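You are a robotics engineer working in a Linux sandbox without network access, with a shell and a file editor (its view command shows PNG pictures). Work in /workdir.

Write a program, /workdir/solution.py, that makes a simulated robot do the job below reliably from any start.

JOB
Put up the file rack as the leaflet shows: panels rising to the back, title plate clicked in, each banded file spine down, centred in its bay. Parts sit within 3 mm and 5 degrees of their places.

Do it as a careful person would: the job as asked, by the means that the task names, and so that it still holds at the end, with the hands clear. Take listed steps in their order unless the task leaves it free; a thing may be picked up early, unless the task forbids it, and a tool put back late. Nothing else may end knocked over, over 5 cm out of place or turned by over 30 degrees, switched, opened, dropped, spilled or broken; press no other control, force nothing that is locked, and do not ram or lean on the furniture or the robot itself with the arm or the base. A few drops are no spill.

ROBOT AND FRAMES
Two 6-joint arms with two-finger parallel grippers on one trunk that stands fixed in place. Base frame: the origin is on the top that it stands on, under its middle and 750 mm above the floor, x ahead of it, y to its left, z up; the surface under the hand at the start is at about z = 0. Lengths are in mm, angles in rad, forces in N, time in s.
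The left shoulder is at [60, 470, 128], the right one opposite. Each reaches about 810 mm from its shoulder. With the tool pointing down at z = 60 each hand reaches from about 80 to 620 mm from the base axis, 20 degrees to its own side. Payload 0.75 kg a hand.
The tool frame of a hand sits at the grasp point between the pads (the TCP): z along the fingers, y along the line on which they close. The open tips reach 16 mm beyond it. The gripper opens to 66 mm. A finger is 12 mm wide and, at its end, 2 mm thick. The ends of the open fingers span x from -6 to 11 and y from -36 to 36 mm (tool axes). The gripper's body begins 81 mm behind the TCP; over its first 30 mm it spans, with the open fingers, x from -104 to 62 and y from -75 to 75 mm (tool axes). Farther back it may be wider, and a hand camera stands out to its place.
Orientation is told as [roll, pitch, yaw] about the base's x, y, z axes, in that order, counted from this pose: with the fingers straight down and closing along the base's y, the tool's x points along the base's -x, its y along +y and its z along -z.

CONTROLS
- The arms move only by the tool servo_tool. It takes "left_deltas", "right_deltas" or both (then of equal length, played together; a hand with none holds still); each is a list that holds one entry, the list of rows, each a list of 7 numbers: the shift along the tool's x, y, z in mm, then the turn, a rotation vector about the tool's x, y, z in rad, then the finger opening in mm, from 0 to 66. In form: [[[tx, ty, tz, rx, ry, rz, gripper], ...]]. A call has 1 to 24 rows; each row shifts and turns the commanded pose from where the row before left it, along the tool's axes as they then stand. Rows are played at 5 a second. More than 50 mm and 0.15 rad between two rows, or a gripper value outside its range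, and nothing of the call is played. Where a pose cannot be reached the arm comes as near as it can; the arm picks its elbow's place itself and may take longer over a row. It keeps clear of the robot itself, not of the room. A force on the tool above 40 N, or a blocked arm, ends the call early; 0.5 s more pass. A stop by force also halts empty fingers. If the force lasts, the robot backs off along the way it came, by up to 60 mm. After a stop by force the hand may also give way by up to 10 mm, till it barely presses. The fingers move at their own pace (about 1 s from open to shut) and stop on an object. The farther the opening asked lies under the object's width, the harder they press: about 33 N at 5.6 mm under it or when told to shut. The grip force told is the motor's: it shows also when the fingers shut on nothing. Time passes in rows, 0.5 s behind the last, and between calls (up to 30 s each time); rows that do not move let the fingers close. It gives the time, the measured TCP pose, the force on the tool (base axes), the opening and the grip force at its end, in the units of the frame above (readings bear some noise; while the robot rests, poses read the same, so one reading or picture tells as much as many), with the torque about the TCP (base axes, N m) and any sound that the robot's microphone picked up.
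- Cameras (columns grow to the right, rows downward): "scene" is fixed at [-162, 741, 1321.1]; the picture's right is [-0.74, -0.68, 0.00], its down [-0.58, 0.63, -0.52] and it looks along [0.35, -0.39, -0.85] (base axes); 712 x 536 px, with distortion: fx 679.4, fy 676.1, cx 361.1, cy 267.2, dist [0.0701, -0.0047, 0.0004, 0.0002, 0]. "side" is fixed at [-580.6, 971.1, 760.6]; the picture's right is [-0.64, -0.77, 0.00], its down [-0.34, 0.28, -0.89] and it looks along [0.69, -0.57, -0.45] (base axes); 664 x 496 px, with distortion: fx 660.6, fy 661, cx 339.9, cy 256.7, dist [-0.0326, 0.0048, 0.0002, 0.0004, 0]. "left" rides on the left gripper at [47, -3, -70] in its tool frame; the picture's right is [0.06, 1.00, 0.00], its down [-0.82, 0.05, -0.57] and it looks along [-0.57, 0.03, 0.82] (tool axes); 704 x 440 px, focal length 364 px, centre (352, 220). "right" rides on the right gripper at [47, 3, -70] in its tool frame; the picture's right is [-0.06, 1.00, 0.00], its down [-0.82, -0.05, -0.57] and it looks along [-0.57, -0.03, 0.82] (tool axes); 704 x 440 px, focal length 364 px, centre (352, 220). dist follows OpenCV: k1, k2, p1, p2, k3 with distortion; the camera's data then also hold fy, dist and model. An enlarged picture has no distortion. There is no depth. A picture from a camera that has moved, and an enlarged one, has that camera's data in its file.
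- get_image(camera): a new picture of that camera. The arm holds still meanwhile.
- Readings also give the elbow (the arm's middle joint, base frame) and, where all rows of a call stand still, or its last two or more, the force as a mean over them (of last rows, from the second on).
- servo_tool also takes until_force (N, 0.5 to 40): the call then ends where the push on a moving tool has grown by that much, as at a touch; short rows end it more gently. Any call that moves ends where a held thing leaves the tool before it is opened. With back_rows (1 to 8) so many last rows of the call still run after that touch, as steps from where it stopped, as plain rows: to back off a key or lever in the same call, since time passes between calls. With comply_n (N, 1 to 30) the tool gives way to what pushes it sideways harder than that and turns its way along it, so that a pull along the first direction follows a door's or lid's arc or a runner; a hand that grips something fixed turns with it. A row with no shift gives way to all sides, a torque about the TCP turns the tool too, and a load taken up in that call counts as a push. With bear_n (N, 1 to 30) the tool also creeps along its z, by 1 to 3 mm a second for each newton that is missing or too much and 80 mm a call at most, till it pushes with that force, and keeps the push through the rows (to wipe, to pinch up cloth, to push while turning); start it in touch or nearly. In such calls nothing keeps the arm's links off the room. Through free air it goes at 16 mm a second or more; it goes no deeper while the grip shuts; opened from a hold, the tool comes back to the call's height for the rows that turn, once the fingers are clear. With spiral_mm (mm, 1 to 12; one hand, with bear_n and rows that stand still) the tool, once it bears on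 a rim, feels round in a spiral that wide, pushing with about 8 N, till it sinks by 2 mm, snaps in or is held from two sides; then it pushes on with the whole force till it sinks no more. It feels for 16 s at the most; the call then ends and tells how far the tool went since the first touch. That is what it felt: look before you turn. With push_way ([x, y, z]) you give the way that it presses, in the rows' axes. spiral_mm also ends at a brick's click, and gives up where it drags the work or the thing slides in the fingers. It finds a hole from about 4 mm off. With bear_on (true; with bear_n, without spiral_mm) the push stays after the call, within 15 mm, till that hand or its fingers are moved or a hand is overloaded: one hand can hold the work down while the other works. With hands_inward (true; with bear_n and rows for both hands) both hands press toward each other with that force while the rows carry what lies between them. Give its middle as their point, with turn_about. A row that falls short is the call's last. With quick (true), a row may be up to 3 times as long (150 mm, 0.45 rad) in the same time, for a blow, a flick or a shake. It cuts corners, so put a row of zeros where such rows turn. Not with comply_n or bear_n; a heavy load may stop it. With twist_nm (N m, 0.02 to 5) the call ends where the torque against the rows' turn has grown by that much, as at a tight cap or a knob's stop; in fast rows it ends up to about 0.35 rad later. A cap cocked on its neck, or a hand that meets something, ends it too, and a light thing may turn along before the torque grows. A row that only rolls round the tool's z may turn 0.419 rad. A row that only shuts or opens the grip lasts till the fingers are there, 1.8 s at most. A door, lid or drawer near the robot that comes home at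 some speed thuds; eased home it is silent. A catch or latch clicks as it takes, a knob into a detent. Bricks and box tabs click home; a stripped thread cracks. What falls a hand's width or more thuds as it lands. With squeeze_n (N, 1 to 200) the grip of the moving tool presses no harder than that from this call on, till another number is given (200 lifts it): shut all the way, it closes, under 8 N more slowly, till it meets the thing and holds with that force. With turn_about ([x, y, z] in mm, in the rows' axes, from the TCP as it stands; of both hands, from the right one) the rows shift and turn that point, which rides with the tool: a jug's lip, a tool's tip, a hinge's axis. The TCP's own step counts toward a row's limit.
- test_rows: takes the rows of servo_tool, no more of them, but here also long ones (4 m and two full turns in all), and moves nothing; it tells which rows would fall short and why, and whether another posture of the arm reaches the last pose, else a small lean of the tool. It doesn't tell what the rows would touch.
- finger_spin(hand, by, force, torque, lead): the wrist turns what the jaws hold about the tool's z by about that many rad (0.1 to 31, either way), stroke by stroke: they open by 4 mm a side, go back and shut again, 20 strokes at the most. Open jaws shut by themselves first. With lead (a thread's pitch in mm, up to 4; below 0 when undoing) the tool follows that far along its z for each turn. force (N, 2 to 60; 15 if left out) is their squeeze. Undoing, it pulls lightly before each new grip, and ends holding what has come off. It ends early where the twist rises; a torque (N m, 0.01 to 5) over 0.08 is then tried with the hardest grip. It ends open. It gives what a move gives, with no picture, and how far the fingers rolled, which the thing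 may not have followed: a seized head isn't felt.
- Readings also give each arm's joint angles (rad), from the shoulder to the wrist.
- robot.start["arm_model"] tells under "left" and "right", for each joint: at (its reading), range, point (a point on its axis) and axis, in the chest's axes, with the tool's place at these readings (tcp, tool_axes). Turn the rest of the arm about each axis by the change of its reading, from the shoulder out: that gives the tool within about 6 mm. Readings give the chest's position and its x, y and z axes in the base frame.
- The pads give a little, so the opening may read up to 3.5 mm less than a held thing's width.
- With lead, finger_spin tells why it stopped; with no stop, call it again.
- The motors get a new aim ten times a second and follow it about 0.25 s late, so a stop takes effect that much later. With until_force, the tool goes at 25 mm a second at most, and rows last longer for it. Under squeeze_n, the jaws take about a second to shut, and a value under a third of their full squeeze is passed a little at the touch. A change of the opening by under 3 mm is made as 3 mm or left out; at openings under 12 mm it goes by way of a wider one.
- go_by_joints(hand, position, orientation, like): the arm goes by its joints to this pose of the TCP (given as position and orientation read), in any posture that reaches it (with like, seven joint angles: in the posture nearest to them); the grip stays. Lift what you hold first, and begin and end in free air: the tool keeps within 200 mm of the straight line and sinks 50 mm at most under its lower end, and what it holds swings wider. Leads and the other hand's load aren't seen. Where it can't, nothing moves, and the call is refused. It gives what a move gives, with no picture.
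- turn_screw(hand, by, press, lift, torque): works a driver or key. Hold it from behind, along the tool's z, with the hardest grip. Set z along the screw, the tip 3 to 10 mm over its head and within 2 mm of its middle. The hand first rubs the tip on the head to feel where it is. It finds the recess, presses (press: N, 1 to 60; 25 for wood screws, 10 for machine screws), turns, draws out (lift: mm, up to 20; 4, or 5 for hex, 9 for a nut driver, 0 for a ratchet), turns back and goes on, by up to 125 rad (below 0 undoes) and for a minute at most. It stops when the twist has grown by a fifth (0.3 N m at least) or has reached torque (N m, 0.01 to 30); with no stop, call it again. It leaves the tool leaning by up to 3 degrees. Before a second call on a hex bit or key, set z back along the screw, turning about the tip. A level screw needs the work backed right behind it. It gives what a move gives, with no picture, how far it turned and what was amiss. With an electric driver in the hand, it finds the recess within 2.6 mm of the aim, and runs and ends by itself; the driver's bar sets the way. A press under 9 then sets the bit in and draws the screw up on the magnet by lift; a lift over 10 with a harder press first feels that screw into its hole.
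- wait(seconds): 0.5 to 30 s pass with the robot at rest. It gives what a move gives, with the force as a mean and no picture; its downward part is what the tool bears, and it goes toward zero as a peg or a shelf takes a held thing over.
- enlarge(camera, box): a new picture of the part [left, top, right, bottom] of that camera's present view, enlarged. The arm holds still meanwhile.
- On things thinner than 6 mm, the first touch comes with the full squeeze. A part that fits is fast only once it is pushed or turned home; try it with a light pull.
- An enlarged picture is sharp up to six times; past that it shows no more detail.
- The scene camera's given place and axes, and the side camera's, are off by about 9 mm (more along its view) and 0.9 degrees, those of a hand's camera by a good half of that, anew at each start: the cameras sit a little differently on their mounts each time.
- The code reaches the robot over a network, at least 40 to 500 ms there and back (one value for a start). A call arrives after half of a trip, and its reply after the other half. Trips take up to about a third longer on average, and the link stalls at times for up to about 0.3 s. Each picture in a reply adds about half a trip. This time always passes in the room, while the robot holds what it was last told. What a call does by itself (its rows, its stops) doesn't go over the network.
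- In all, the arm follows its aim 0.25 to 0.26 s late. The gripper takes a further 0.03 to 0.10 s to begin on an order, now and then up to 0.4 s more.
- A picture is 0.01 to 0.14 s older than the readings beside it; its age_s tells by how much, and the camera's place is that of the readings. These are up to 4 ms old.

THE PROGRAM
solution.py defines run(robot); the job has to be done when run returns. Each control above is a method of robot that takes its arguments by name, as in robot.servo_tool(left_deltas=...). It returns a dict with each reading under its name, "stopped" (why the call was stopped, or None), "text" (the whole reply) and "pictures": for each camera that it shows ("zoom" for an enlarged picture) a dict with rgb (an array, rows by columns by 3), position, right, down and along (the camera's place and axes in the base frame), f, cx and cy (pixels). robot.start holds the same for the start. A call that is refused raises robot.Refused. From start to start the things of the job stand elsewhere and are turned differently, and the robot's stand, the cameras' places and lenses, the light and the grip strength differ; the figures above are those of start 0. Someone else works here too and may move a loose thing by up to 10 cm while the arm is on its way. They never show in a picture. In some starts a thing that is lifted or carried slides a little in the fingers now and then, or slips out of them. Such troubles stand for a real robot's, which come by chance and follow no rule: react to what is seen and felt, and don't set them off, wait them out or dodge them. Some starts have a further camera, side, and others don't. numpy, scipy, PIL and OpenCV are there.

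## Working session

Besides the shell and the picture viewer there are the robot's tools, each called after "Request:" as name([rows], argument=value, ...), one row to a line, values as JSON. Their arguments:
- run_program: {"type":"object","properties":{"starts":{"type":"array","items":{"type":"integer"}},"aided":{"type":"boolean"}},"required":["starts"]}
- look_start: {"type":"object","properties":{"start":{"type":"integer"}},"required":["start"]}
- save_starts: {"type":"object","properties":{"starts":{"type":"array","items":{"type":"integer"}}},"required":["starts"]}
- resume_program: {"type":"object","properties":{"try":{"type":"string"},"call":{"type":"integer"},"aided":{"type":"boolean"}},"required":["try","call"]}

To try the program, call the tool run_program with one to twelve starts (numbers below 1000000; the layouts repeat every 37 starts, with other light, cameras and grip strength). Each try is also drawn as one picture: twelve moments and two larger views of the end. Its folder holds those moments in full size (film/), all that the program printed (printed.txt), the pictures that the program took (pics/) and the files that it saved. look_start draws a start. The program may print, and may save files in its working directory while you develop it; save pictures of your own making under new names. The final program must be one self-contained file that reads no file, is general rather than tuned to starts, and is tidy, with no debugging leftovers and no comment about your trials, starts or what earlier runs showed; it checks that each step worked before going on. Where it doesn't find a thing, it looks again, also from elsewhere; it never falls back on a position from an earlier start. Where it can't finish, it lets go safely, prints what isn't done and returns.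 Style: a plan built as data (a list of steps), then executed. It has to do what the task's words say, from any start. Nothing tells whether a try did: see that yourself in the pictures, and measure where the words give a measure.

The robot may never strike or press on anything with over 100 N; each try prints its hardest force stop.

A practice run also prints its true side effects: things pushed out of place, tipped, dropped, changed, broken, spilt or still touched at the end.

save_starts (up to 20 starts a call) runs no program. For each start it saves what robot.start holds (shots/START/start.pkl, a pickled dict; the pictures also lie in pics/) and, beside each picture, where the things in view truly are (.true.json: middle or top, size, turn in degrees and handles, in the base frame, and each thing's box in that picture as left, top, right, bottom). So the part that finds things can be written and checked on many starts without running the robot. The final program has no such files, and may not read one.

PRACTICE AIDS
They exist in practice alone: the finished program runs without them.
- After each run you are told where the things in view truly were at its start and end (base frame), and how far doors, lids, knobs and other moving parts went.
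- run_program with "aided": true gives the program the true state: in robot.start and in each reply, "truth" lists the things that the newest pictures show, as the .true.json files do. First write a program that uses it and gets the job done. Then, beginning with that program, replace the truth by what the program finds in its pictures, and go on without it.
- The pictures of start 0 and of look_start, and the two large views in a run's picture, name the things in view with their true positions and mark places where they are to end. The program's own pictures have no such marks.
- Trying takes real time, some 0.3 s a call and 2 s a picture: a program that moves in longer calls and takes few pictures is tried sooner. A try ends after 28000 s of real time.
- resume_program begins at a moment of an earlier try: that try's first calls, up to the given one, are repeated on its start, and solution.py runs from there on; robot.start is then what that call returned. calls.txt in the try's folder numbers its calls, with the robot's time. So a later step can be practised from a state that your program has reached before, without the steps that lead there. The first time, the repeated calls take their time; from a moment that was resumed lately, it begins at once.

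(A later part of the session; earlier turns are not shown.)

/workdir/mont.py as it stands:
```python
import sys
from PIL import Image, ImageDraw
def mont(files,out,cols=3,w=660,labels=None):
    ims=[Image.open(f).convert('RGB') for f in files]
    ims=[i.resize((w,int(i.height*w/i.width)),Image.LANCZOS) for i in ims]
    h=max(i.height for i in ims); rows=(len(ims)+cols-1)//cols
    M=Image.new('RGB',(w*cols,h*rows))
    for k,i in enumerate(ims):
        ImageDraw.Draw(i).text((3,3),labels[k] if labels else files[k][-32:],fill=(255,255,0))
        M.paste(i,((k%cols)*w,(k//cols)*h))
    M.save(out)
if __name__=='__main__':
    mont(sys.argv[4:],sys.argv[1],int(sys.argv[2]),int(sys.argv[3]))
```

Request:
run_program(starts=[18,20,26,32,1,23], aided=true)

```text
start 18: the program ran to its end; ended at 2 s after 1 calls; force stops 0; side effects: none; picture: runs/011_start18/film.png
truly, at the start (base frame, mm): slotted rack base middle [320.0, 10.0, 14.0], turned -90.0 degrees; lowest rack panel middle [345.0, 286.0, 50.0], turned -90.0 degrees; low rack panel middle [345.0, 418.0, 60.0], turned -90.0 degrees; medium rack panel middle [345.0, 242.0, 70.0], turned -90.0 degrees; tall rack panel middle [345.0, 374.0, 80.0], turned -90.0 degrees; tallest rack panel middle [345.0, 336.0, 90.0], turned -90.0 degrees; blue banded file middle [338.0, -299.0, 126.0], turned -90.0 degrees; orange banded file middle [338.0, -191.0, 126.0], turned -90.0 degrees; purple banded file middle [338.0, -353.0, 126.0], turned -90.0 degrees; yellow banded file middle [338.0, -245.0, 126.0], turned -90.0 degrees; title plate middle [220.0, 330.0, 25.0], turned -90.0 degrees; panel holder middle [315.0, 330.0, 10.0], turned -90.0 degrees; file rack leaflet middle [554.0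, 280.0, 133.0], turned -90.0 degrees; folder stand middle [338.0, -272.0, 25.0], turned -90.0 degrees; document envelope middle [694.0, -34.0, 186.0], turned -88.0 degrees; document envelope middle [718.0, -33.0, 181.0], turned -88.0 degrees
truly, at the end (base frame, mm): slotted rack base middle [320.0, 10.0, 14.0], turned -90.0 degrees; lowest rack panel middle [345.0, 286.0, 50.0], turned -90.0 degrees; low rack panel middle [345.0, 418.0, 60.0], turned -90.0 degrees; medium rack panel middle [345.0, 242.0, 70.0], turned -90.0 degrees; tall rack panel middle [345.0, 374.0, 80.0], turned -90.0 degrees; tallest rack panel middle [345.0, 336.0, 90.0], turned -90.0 degrees; blue banded file middle [338.0, -299.0, 126.0], turned -90.0 degrees; orange banded file middle [338.0, -191.0, 126.0], turned -90.0 degrees; purple banded file middle [338.0, -353.0, 126.0], turned -90.0 degrees; yellow banded file middle [338.0, -245.0, 126.0], turned -90.0 degrees; title plate middle [220.0, 330.0, 25.0], turned -90.0 degrees; folder stand middle [338.0, -272.0, 25.0], turned -90.0 degrees; panel holder middle [315.0, 330.0, 10.0], turned -90.0 degrees; file rack leaflet middle [554.0, 280.0, 133.0], turned -90.0 degrees; document envelope middle [694.0, -34.0, 186.0], turned -88.0 degrees; document envelope middle [718.0, -33.0, 181.0], turned -88.0 degrees
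the right arm cannot reach [283. -51. 321.]
[]
[-0.19 -4.54  2.25 -0.09 -1.62  0.  ] [ 2.5  14.56  9.13  3.    3.88  3.  ] [ 0. -6.  0.  0.  0.  0.] [ 2.5 14.  10.   3.   4.5  3. ]

start 20: the program ran to its end; ended at 75 s after 42 calls; force stops 0; side effects: none; picture: runs/011_start20/film.png
truly, at the start (base frame, mm): slotted rack base middle [320.0, 210.0, 14.0], turned -90.0 degrees; lowest rack panel middle [345.0, 486.0, 50.0], turned -90.0 degrees; low rack panel middle [345.0, 618.0, 60.0], turned -90.0 degrees; medium rack panel middle [345.0, 442.0, 70.0], turned -90.0 degrees; tall rack panel middle [345.0, 574.0, 80.0], turned -90.0 degrees; tallest rack panel middle [345.0, 536.0, 90.0], turned -90.0 degrees; blue banded file middle [374.0, -99.0, 126.0], turned -85.0 degrees; orange banded file middle [365.0, 9.0, 126.0], turned -85.0 degrees; purple banded file middle [379.0, -153.0, 126.0], turned -85.0 degrees; yellow banded file middle [370.0, -45.0, 126.0], turned -85.0 degrees; title plate middle [220.0, 530.0, 25.0], turned -90.0 degrees; dusting cloth middle [333.0, -418.0, 83.0], its own corners [[461.0, -401.0, 75.0], [450.0, -387.0, 80.0], [452.0, -384.0, 86.0], [452.0, -410.0, 91.0]], 27% lying open; black-spined folder cover middle [411.0, -442.0, 63.0], turned to -0.0 degrees (shut 0.0, open 182.0); sky-blue folder cover middle [433.0, -441.0, 71.0], turned to -0.0 degrees (shut 0.0, open 182.0); video adapter box flap middle [319.0, -672.0, 118.0], turned to 0.0 degrees (shut 0.0, open 165.0); sky-blue folder middle [439.0, -428.0, 68.0], turned -98.0 degrees
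truly, at the end (base frame, mm): slotted rack base middle [320.0, 210.0, 14.0], turned -90.0 degrees; lowest rack panel middle [345.0, 486.0, 50.0], turned -90.0 degrees; low rack panel middle [345.0, 618.0, 60.0], turned -90.0 degrees; medium rack panel middle [345.0, 442.0, 70.0], turned -90.0 degrees; tall rack panel middle [345.0, 574.0, 80.0], turned -90.0 degrees; tallest rack panel middle [345.0, 536.0, 90.0], turned -90.0 degrees; blue banded file middle [374.0, -99.0, 126.0], turned -85.0 degrees; orange banded file middle [365.0, 9.0, 126.0], turned -85.0 degrees; purple banded file middle [379.0, -153.0, 126.0], turned -85.0 degrees; yellow banded file middle [370.0, -45.0, 126.0], turned -85.0 degrees; title plate middle [220.0, 530.0, 25.0], turned -90.0 degrees; folder stand middle [372.0, -72.0, 25.0], turned -85.0 degrees; panel holder middle [315.0, 530.0, 10.0], turned -90.0 degrees; file rack leaflet middle [554.0, 480.0, 133.0], turned -90.0 degrees
truly, parts that move: black-spined folder cover turns from 0 (shut) to 182 (open) degrees: -0 at the start, -0 to -0 on the way, -0 at the end; sky-blue folder cover turns from 0 (shut) to 182 (open) degrees: -0 at the start, -0 to -0 on the way, -0 at the end; video adapter box flap turns from 0 (shut) to 165 (open) degrees: 0 at the start, 0 to 0 on the way, 0 at the end
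[ 2.5  1.2  1.   2.6  0.4  1.2  3.5  3.1  2.8  1.4  2.8  2.3  3.3  2.8  6.9 11.   1.2  3.5  1.9]
[ 1.75  1.45 -2.7  -1.15  2.22 -0.99] [ 1.5  11.96  8.17  2.22  3.51  2.99] [ -5.1  -27.3   10.87  13.75  -8.46  -3.36] [ 2.11 14.5   8.56  3.02  6.77  3.42]

start 26: the program ran to its end; ended at 90 s after 42 calls; force stops 0; side effects: none; picture: runs/011_start26/film.png
truly, at the start (base frame, mm): slotted rack base middle [320.0, 10.0, 14.0], turned -90.0 degrees; lowest rack panel middle [345.0, 286.0, 50.0], turned -90.0 degrees; low rack panel middle [345.0, 418.0, 60.0], turned -90.0 degrees; medium rack panel middle [345.0, 242.0, 70.0], turned -90.0 degrees; tall rack panel middle [345.0, 374.0, 80.0], turned -90.0 degrees; tallest rack panel middle [345.0, 336.0, 90.0], turned -90.0 degrees; blue banded file middle [348.0, -342.0, 126.0], turned -112.0 degrees; orange banded file middle [388.0, -241.0, 126.0], turned -112.0 degrees; purple banded file middle [328.0, -392.0, 126.0], turned -112.0 degrees; yellow banded file middle [368.0, -291.0, 126.0], turned -112.0 degrees; title plate middle [220.0, 330.0, 25.0], turned -90.0 degrees; panel holder middle [315.0, 330.0, 10.0], turned -90.0 degrees; file rack leaflet middle [556.0, 265.0, 133.0], turned -91.0 degrees; folder stand middle [358.0, -316.0, 25.0], turned -112.0 degrees; document envelope middle [694.0, -34.0, 186.0], turned -88.0 degrees
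truly, at the end (base frame, mm): slotted rack base middle [320.0, 10.0, 14.0], turned -90.0 degrees; lowest rack panel middle [345.0, 286.0, 50.0], turned -90.0 degrees; low rack panel middle [345.0, 418.0, 60.0], turned -90.0 degrees; medium rack panel middle [345.0, 242.0, 70.0], turned -90.0 degrees; tall rack panel middle [345.0, 374.0, 80.0], turned -90.0 degrees; tallest rack panel middle [345.0, 336.0, 90.0], turned -90.0 degrees; blue banded file middle [348.0, -342.0, 126.0], turned -112.0 degrees; orange banded file middle [388.0, -241.0, 126.0], turned -112.0 degrees; purple banded file middle [328.0, -392.0, 126.0], turned -112.0 degrees; yellow banded file middle [368.0, -291.0, 126.0], turned -112.0 degrees; title plate middle [220.0, 330.0, 25.0], turned -90.0 degrees; panel holder middle [315.0, 330.0, 10.0], turned -90.0 degrees; folder stand middle [358.0, -316.0, 25.0], turned -112.0 degrees; index card middle [360.0, 570.0, 1.0], turned -87.0 degrees; file rack leaflet middle [556.0, 265.0, 133.0], turned -91.0 degrees; rubber stamp middle [460.0, 580.0, 39.0], turned -85.0 degrees
truly, parts that move: black-spined folder cover turns from 0 (shut) to 182 (open) degrees: -0 at the start, -0 to -0 on the way, -0 at the end
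[3.7 3.6 1.1 3.4 2.3 1.8 1.  4.8 1.1 3.4 4.5 3.2 2.8 1.7 6.1 2.4 0.8 3.8 4.4]
[-4.04 -4.16 -1.97  2.83  0.74 -3.54] [ 1.5  11.54  6.    2.03  5.09  3.24] [ -1.75 -11.33   2.87   3.53  -0.64  -1.26] [ 1.5  13.21  6.    1.8   3.2   3.49]

start 32: the program ran to its end; ended at 82 s after 41 calls; force stops 0; side effects: none; picture: runs/011_start32/film.png
truly, at the start (base frame, mm): slotted rack base middle [319.0, 223.0, 14.0], turned -89.0 degrees; lowest rack panel middle [345.0, 486.0, 50.0], turned -90.0 degrees; low rack panel middle [345.0, 618.0, 60.0], turned -90.0 degrees; medium rack panel middle [345.0, 442.0, 70.0], turned -90.0 degrees; tall rack panel middle [345.0, 574.0, 80.0], turned -90.0 degrees; tallest rack panel middle [345.0, 536.0, 90.0], turned -90.0 degrees; blue banded file middle [407.0, -154.0, 126.0], turned -84.0 degrees; orange banded file middle [395.0, -46.0, 126.0], turned -84.0 degrees; purple banded file middle [412.0, -208.0, 126.0], turned -84.0 degrees; yellow banded file middle [401.0, -100.0, 126.0], turned -84.0 degrees; title plate middle [220.0, 530.0, 25.0], turned -90.0 degrees; dusting cloth middle [333.0, -418.0, 83.0], its own corners [[461.0, -401.0, 75.0], [450.0, -387.0, 80.0], [452.0, -384.0, 86.0], [452.0, -410.0, 91.0]], 27% lying open; black-spined folder cover middle [411.0, -442.0, 63.0], turned to -0.0 degrees (shut 0.0, open 182.0); sky-blue folder cover middle [433.0, -441.0, 71.0], turned to -0.0 degrees (shut 0.0, open 182.0); video adapter box flap middle [319.0, -672.0, 118.0], turned to 0.0 degrees (shut 0.0, open 165.0); sky-blue folder middle [439.0, -428.0, 68.0], turned -98.0 degrees
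truly, at the end (base frame, mm): slotted rack base middle [319.0, 223.0, 14.0], turned -89.0 degrees; lowest rack panel middle [345.0, 486.0, 50.0], turned -90.0 degrees; low rack panel middle [345.0, 618.0, 60.0], turned -90.0 degrees; medium rack panel middle [345.0, 442.0, 70.0], turned -90.0 degrees; tall rack panel middle [345.0, 574.0, 80.0], turned -90.0 degrees; tallest rack panel middle [345.0, 536.0, 90.0], turned -90.0 degrees; blue banded file middle [407.0, -154.0, 126.0], turned -84.0 degrees; orange banded file middle [395.0, -46.0, 126.0], turned -84.0 degrees; purple banded file middle [412.0, -208.0, 126.0], turned -84.0 degrees; yellow banded file middle [401.0, -100.0, 126.0], turned -84.0 degrees; title plate middle [220.0, 530.0, 25.0], turned -90.0 degrees; panel holder middle [315.0, 530.0, 10.0], turned -90.0 degrees; folder stand middle [404.0, -127.0, 25.0], turned -84.0 degrees; file rack leaflet middle [554.0, 480.0, 133.0], turned -90.0 degrees
truly, parts that move: black-spined folder cover turns from 0 (shut) to 182 (open) degrees: -0 at the start, -0 to -0 on the way, -0 at the end; sky-blue folder cover turns from 0 (shut) to 182 (open) degrees: -0 at the start, -0 to -0 on the way, -0 at the end; video adapter box flap turns from 0 (shut) to 165 (open) degrees: 0 at the start, 0 to 0 on the way, 0 at the end
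[ 1.7  1.3  1.9  1.7  2.   2.9  5.2  4.1  2.3  2.9  1.3  1.5  1.9  2.8  6.2 10.2  4.   6.2  8.4]
[ 8.76  0.93 -5.76 -7.8   3.08 10.65] [ 1.91 12.53  8.51  2.74  3.44  3.42] [ -6.84 -34.9   31.17  14.65 -19.68  -6.19] [ 1.73 12.96  9.35  4.21  3.76  1.8 ]

start 1: the program ran to its end; ended at 89 s after 42 calls; force stops 0; side effects: none; picture: runs/011_start1/film.png
truly, at the start (base frame, mm): slotted rack base middle [320.0, 110.0, 14.0], turned -90.0 degrees; lowest rack panel middle [345.0, 386.0, 50.0], turned -90.0 degrees; low rack panel middle [345.0, 518.0, 60.0], turned -90.0 degrees; medium rack panel middle [345.0, 342.0, 70.0], turned -90.0 degrees; tall rack panel middle [345.0, 474.0, 80.0], turned -90.0 degrees; tallest rack panel middle [345.0, 436.0, 90.0], turned -90.0 degrees; blue banded file middle [351.0, -200.0, 126.0], turned -101.0 degrees; orange banded file middle [371.0, -94.0, 126.0], turned -101.0 degrees; purple banded file middle [341.0, -253.0, 126.0], turned -101.0 degrees; yellow banded file middle [361.0, -147.0, 126.0], turned -101.0 degrees; title plate middle [220.0, 430.0, 25.0], turned -90.0 degrees; dusting cloth middle [333.0, -518.0, 83.0], its own corners [[461.0, -501.0, 75.0], [450.0, -487.0, 80.0], [452.0, -484.0, 86.0], [452.0, -510.0, 91.0]], 27% lying open; panel holder middle [315.0, 430.0, 10.0], turned -90.0 degrees; black-spined folder cover middle [411.0, -542.0, 63.0], turned to -0.0 degrees (shut 0.0, open 182.0); sky-blue folder cover middle [433.0, -541.0, 71.0], turned to -0.0 degrees (shut 0.0, open 182.0); sky-blue folder middle [439.0, -528.0, 68.0], turned -98.0 degrees
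truly, at the end (base frame, mm): slotted rack base middle [320.0, 110.0, 14.0], turned -90.0 degrees; lowest rack panel middle [345.0, 386.0, 50.0], turned -90.0 degrees; low rack panel middle [345.0, 518.0, 60.0], turned -90.0 degrees; medium rack panel middle [345.0, 342.0, 70.0], turned -90.0 degrees; tall rack panel middle [345.0, 474.0, 80.0], turned -90.0 degrees; tallest rack panel middle [345.0, 436.0, 90.0], turned -90.0 degrees; blue banded file middle [351.0, -200.0, 126.0], turned -101.0 degrees; orange banded file middle [371.0, -94.0, 126.0], turned -101.0 degrees; purple banded file middle [341.0, -253.0, 126.0], turned -101.0 degrees; yellow banded file middle [361.0, -147.0, 126.0], turned -101.0 degrees; title plate middle [220.0, 430.0, 25.0], turned -90.0 degrees; panel holder middle [315.0, 430.0, 10.0], turned -90.0 degrees; folder stand middle [356.0, -173.0, 25.0], turned -101.0 degrees; file rack leaflet middle [554.0, 380.0, 133.0], turned -90.0 degrees; document envelope middle [694.0, 67.0, 186.0], turned -88.0 degrees; index card middle [360.0, 670.0, 1.0], turned -87.0 degrees
truly, parts that move: black-spined folder cover turns from 0 (shut) to 182 (open) degrees: -0 at the start, -0 to -0 on the way, -0 at the end; sky-blue folder cover turns from 0 (shut) to 182 (open) degrees: -0 at the start, -0 to -0 on the way, -0 at the end
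[ 1.9  1.5  2.9  1.5  1.7  1.5  6.4  3.8  1.9  2.3  2.9  2.9  3.1  3.1  3.7  8.3 13.2  0.8  7.5]
[-0.19 -3.65 -0.44 -2.4  -0.5   0.36] [ 1.5  11.6   9.09  2.66  2.82  4.51] [ -5.49 -24.35   6.38  13.37  -7.56   1.11] [ 1.5  16.94  6.    2.55  2.7   5.4 ]

start 23: the program ran to its end; ended at 67 s after 41 calls; force stops 0; side effects: none; picture: runs/011_start23/film.png
truly, at the start (base frame, mm): slotted rack base middle [318.0, 160.0, 14.0], turned -90.0 degrees; lowest rack panel middle [345.0, 436.0, 50.0], turned -90.0 degrees; low rack panel middle [345.0, 568.0, 60.0], turned -90.0 degrees; medium rack panel middle [345.0, 392.0, 70.0], turned -90.0 degrees; tall rack panel middle [345.0, 524.0, 80.0], turned -90.0 degrees; tallest rack panel middle [345.0, 486.0, 90.0], turned -90.0 degrees; blue banded file middle [389.0, -186.0, 126.0], turned -111.0 degrees; orange banded file middle [427.0, -85.0, 126.0], turned -111.0 degrees; purple banded file middle [370.0, -237.0, 126.0], turned -111.0 degrees; yellow banded file middle [408.0, -136.0, 126.0], turned -111.0 degrees; title plate middle [220.0, 480.0, 25.0], turned -90.0 degrees; dusting cloth middle [333.0, -468.0, 83.0], its own corners [[461.0, -451.0, 75.0], [450.0, -437.0, 80.0], [452.0, -434.0, 86.0], [452.0, -460.0, 91.0]], 27% lying open; black-spined folder cover middle [411.0, -492.0, 63.0], turned to -0.0 degrees (shut 0.0, open 182.0); sky-blue folder cover middle [433.0, -491.0, 71.0], turned to -0.0 degrees (shut 0.0, open 182.0); sky-blue folder middle [439.0, -478.0, 68.0], turned -98.0 degrees; black-spined folder middle [416.0, -479.0, 54.0], turned -98.0 degrees
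truly, at the end (base frame, mm): slotted rack base middle [318.0, 160.0, 14.0], turned -90.0 degrees; lowest rack panel middle [345.0, 436.0, 50.0], turned -90.0 degrees; low rack panel middle [345.0, 568.0, 60.0], turned -90.0 degrees; medium rack panel middle [345.0, 392.0, 70.0], turned -90.0 degrees; tall rack panel middle [345.0, 524.0, 80.0], turned -90.0 degrees; tallest rack panel middle [345.0, 486.0, 90.0], turned -90.0 degrees; blue banded file middle [389.0, -186.0, 126.0], turned -111.0 degrees; orange banded file middle [427.0, -85.0, 126.0], turned -111.0 degrees; purple banded file middle [370.0, -237.0, 126.0], turned -111.0 degrees; yellow banded file middle [408.0, -136.0, 126.0], turned -111.0 degrees; title plate middle [220.0, 480.0, 25.0], turned -90.0 degrees; panel holder middle [315.0, 480.0, 10.0], turned -90.0 degrees; folder stand middle [399.0, -161.0, 25.0], turned -111.0 degrees; file rack leaflet middle [556.0, 422.0, 133.0], turned -90.0 degrees
truly, parts that move: black-spined folder cover turns from 0 (shut) to 182 (open) degrees: -0 at the start, -0 to -0 on the way, -0 at the end; sky-blue folder cover turns from 0 (shut) to 182 (open) degrees: -0 at the start, -0 to -0 on the way, -0 at the end
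[ 1.9  1.2  1.3  1.3  0.7  0.8  6.8  3.1  1.4  2.   2.2  1.7  3.1  3.   4.7  1.   2.   1.3 11.8]
[ 3.75 -2.92  0.42 -4.01  0.82  4.08] [ 1.5  10.3   7.21  2.39  3.46  5.32] [ -5.48 -27.19   5.14  13.51  -6.12   2.19] [ 3.73 13.4   9.17  4.9   5.3   1.8 ]
```

```bash
cd /workdir; tail -n 5 runs/011*/printed.txt; python3 mont.py m.png 4 480 $(ls runs/011_start20/pics/*.png | grep -v 000_ | head -20)
```

```text
==> runs/011_start1/printed.txt <==
[ 1.9  1.5  2.9  1.5  1.7  1.5  6.4  3.8  1.9  2.3  2.9  2.9  3.1  3.1  3.7  8.3 13.2  0.8  7.5]
[-0.19 -3.65 -0.44 -2.4  -0.5   0.36] [ 1.5  11.6   9.09  2.66  2.82  4.51] [ -5.49 -24.35   6.38  13.37  -7.56   1.11] [ 1.5  16.94  6.    2.55  2.7   5.4 ]

==> runs/011_start18/printed.txt <==
the right arm cannot reach [283. -51. 321.]
[]
[-0.19 -4.54  2.25 -0.09 -1.62  0.  ] [ 2.5  14.56  9.13  3.    3.88  3.  ] [ 0. -6.  0.  0.  0.  0.] [ 2.5 14.  10.   3.   4.5  3. ]

==> runs/011_start20/printed.txt <==
[ 2.5  1.2  1.   2.6  0.4  1.2  3.5  3.1  2.8  1.4  2.8  2.3  3.3  2.8  6.9 11.   1.2  3.5  1.9]
[ 1.75  1.45 -2.7  -1.15  2.22 -0.99] [ 1.5  11.96  8.17  2.22  3.51  2.99] [ -5.1  -27.3   10.87  13.75  -8.46  -3.36] [ 2.11 14.5   8.56  3.02  6.77  3.42]

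==> runs/011_start23/printed.txt <==
[ 1.9  1.2  1.3  1.3  0.7  0.8  6.8  3.1  1.4  2.   2.2  1.7  3.1  3.   4.7  1.   2.   1.3 11.8]
[ 3.75 -2.92  0.42 -4.01  0.82  4.08] [ 1.5  10.3   7.21  2.39  3.46  5.32] [ -5.48 -27.19   5.14  13.51  -6.12   2.19] [ 3.73 13.4   9.17  4.9   5.3   1.8 ]

==> runs/011_start26/printed.txt <==
[3.7 3.6 1.1 3.4 2.3 1.8 1.  4.8 1.1 3.4 4.5 3.2 2.8 1.7 6.1 2.4 0.8 3.8 4.4]
[-4.04 -4.16 -1.97  2.83  0.74 -3.54] [ 1.5  11.54  6.    2.03  5.09  3.24] [ -1.75 -11.33   2.87   3.53  -0.64  -1.26] [ 1.5  13.21  6.    1.8   3.2   3.49]

==> runs/011_start32/printed.txt <==
[ 1.7  1.3  1.9  1.7  2.   2.9  5.2  4.1  2.3  2.9  1.3  1.5  1.9  2.8  6.2 10.2  4.   6.2  8.4]
[ 8.76  0.93 -5.76 -7.8   3.08 10.65] [ 1.91 12.53  8.51  2.74  3.44  3.42] [ -6.84 -34.9   31.17  14.65 -19.68  -6.19] [ 1.73 12.96  9.35  4.21  3.76  1.8 ]
```

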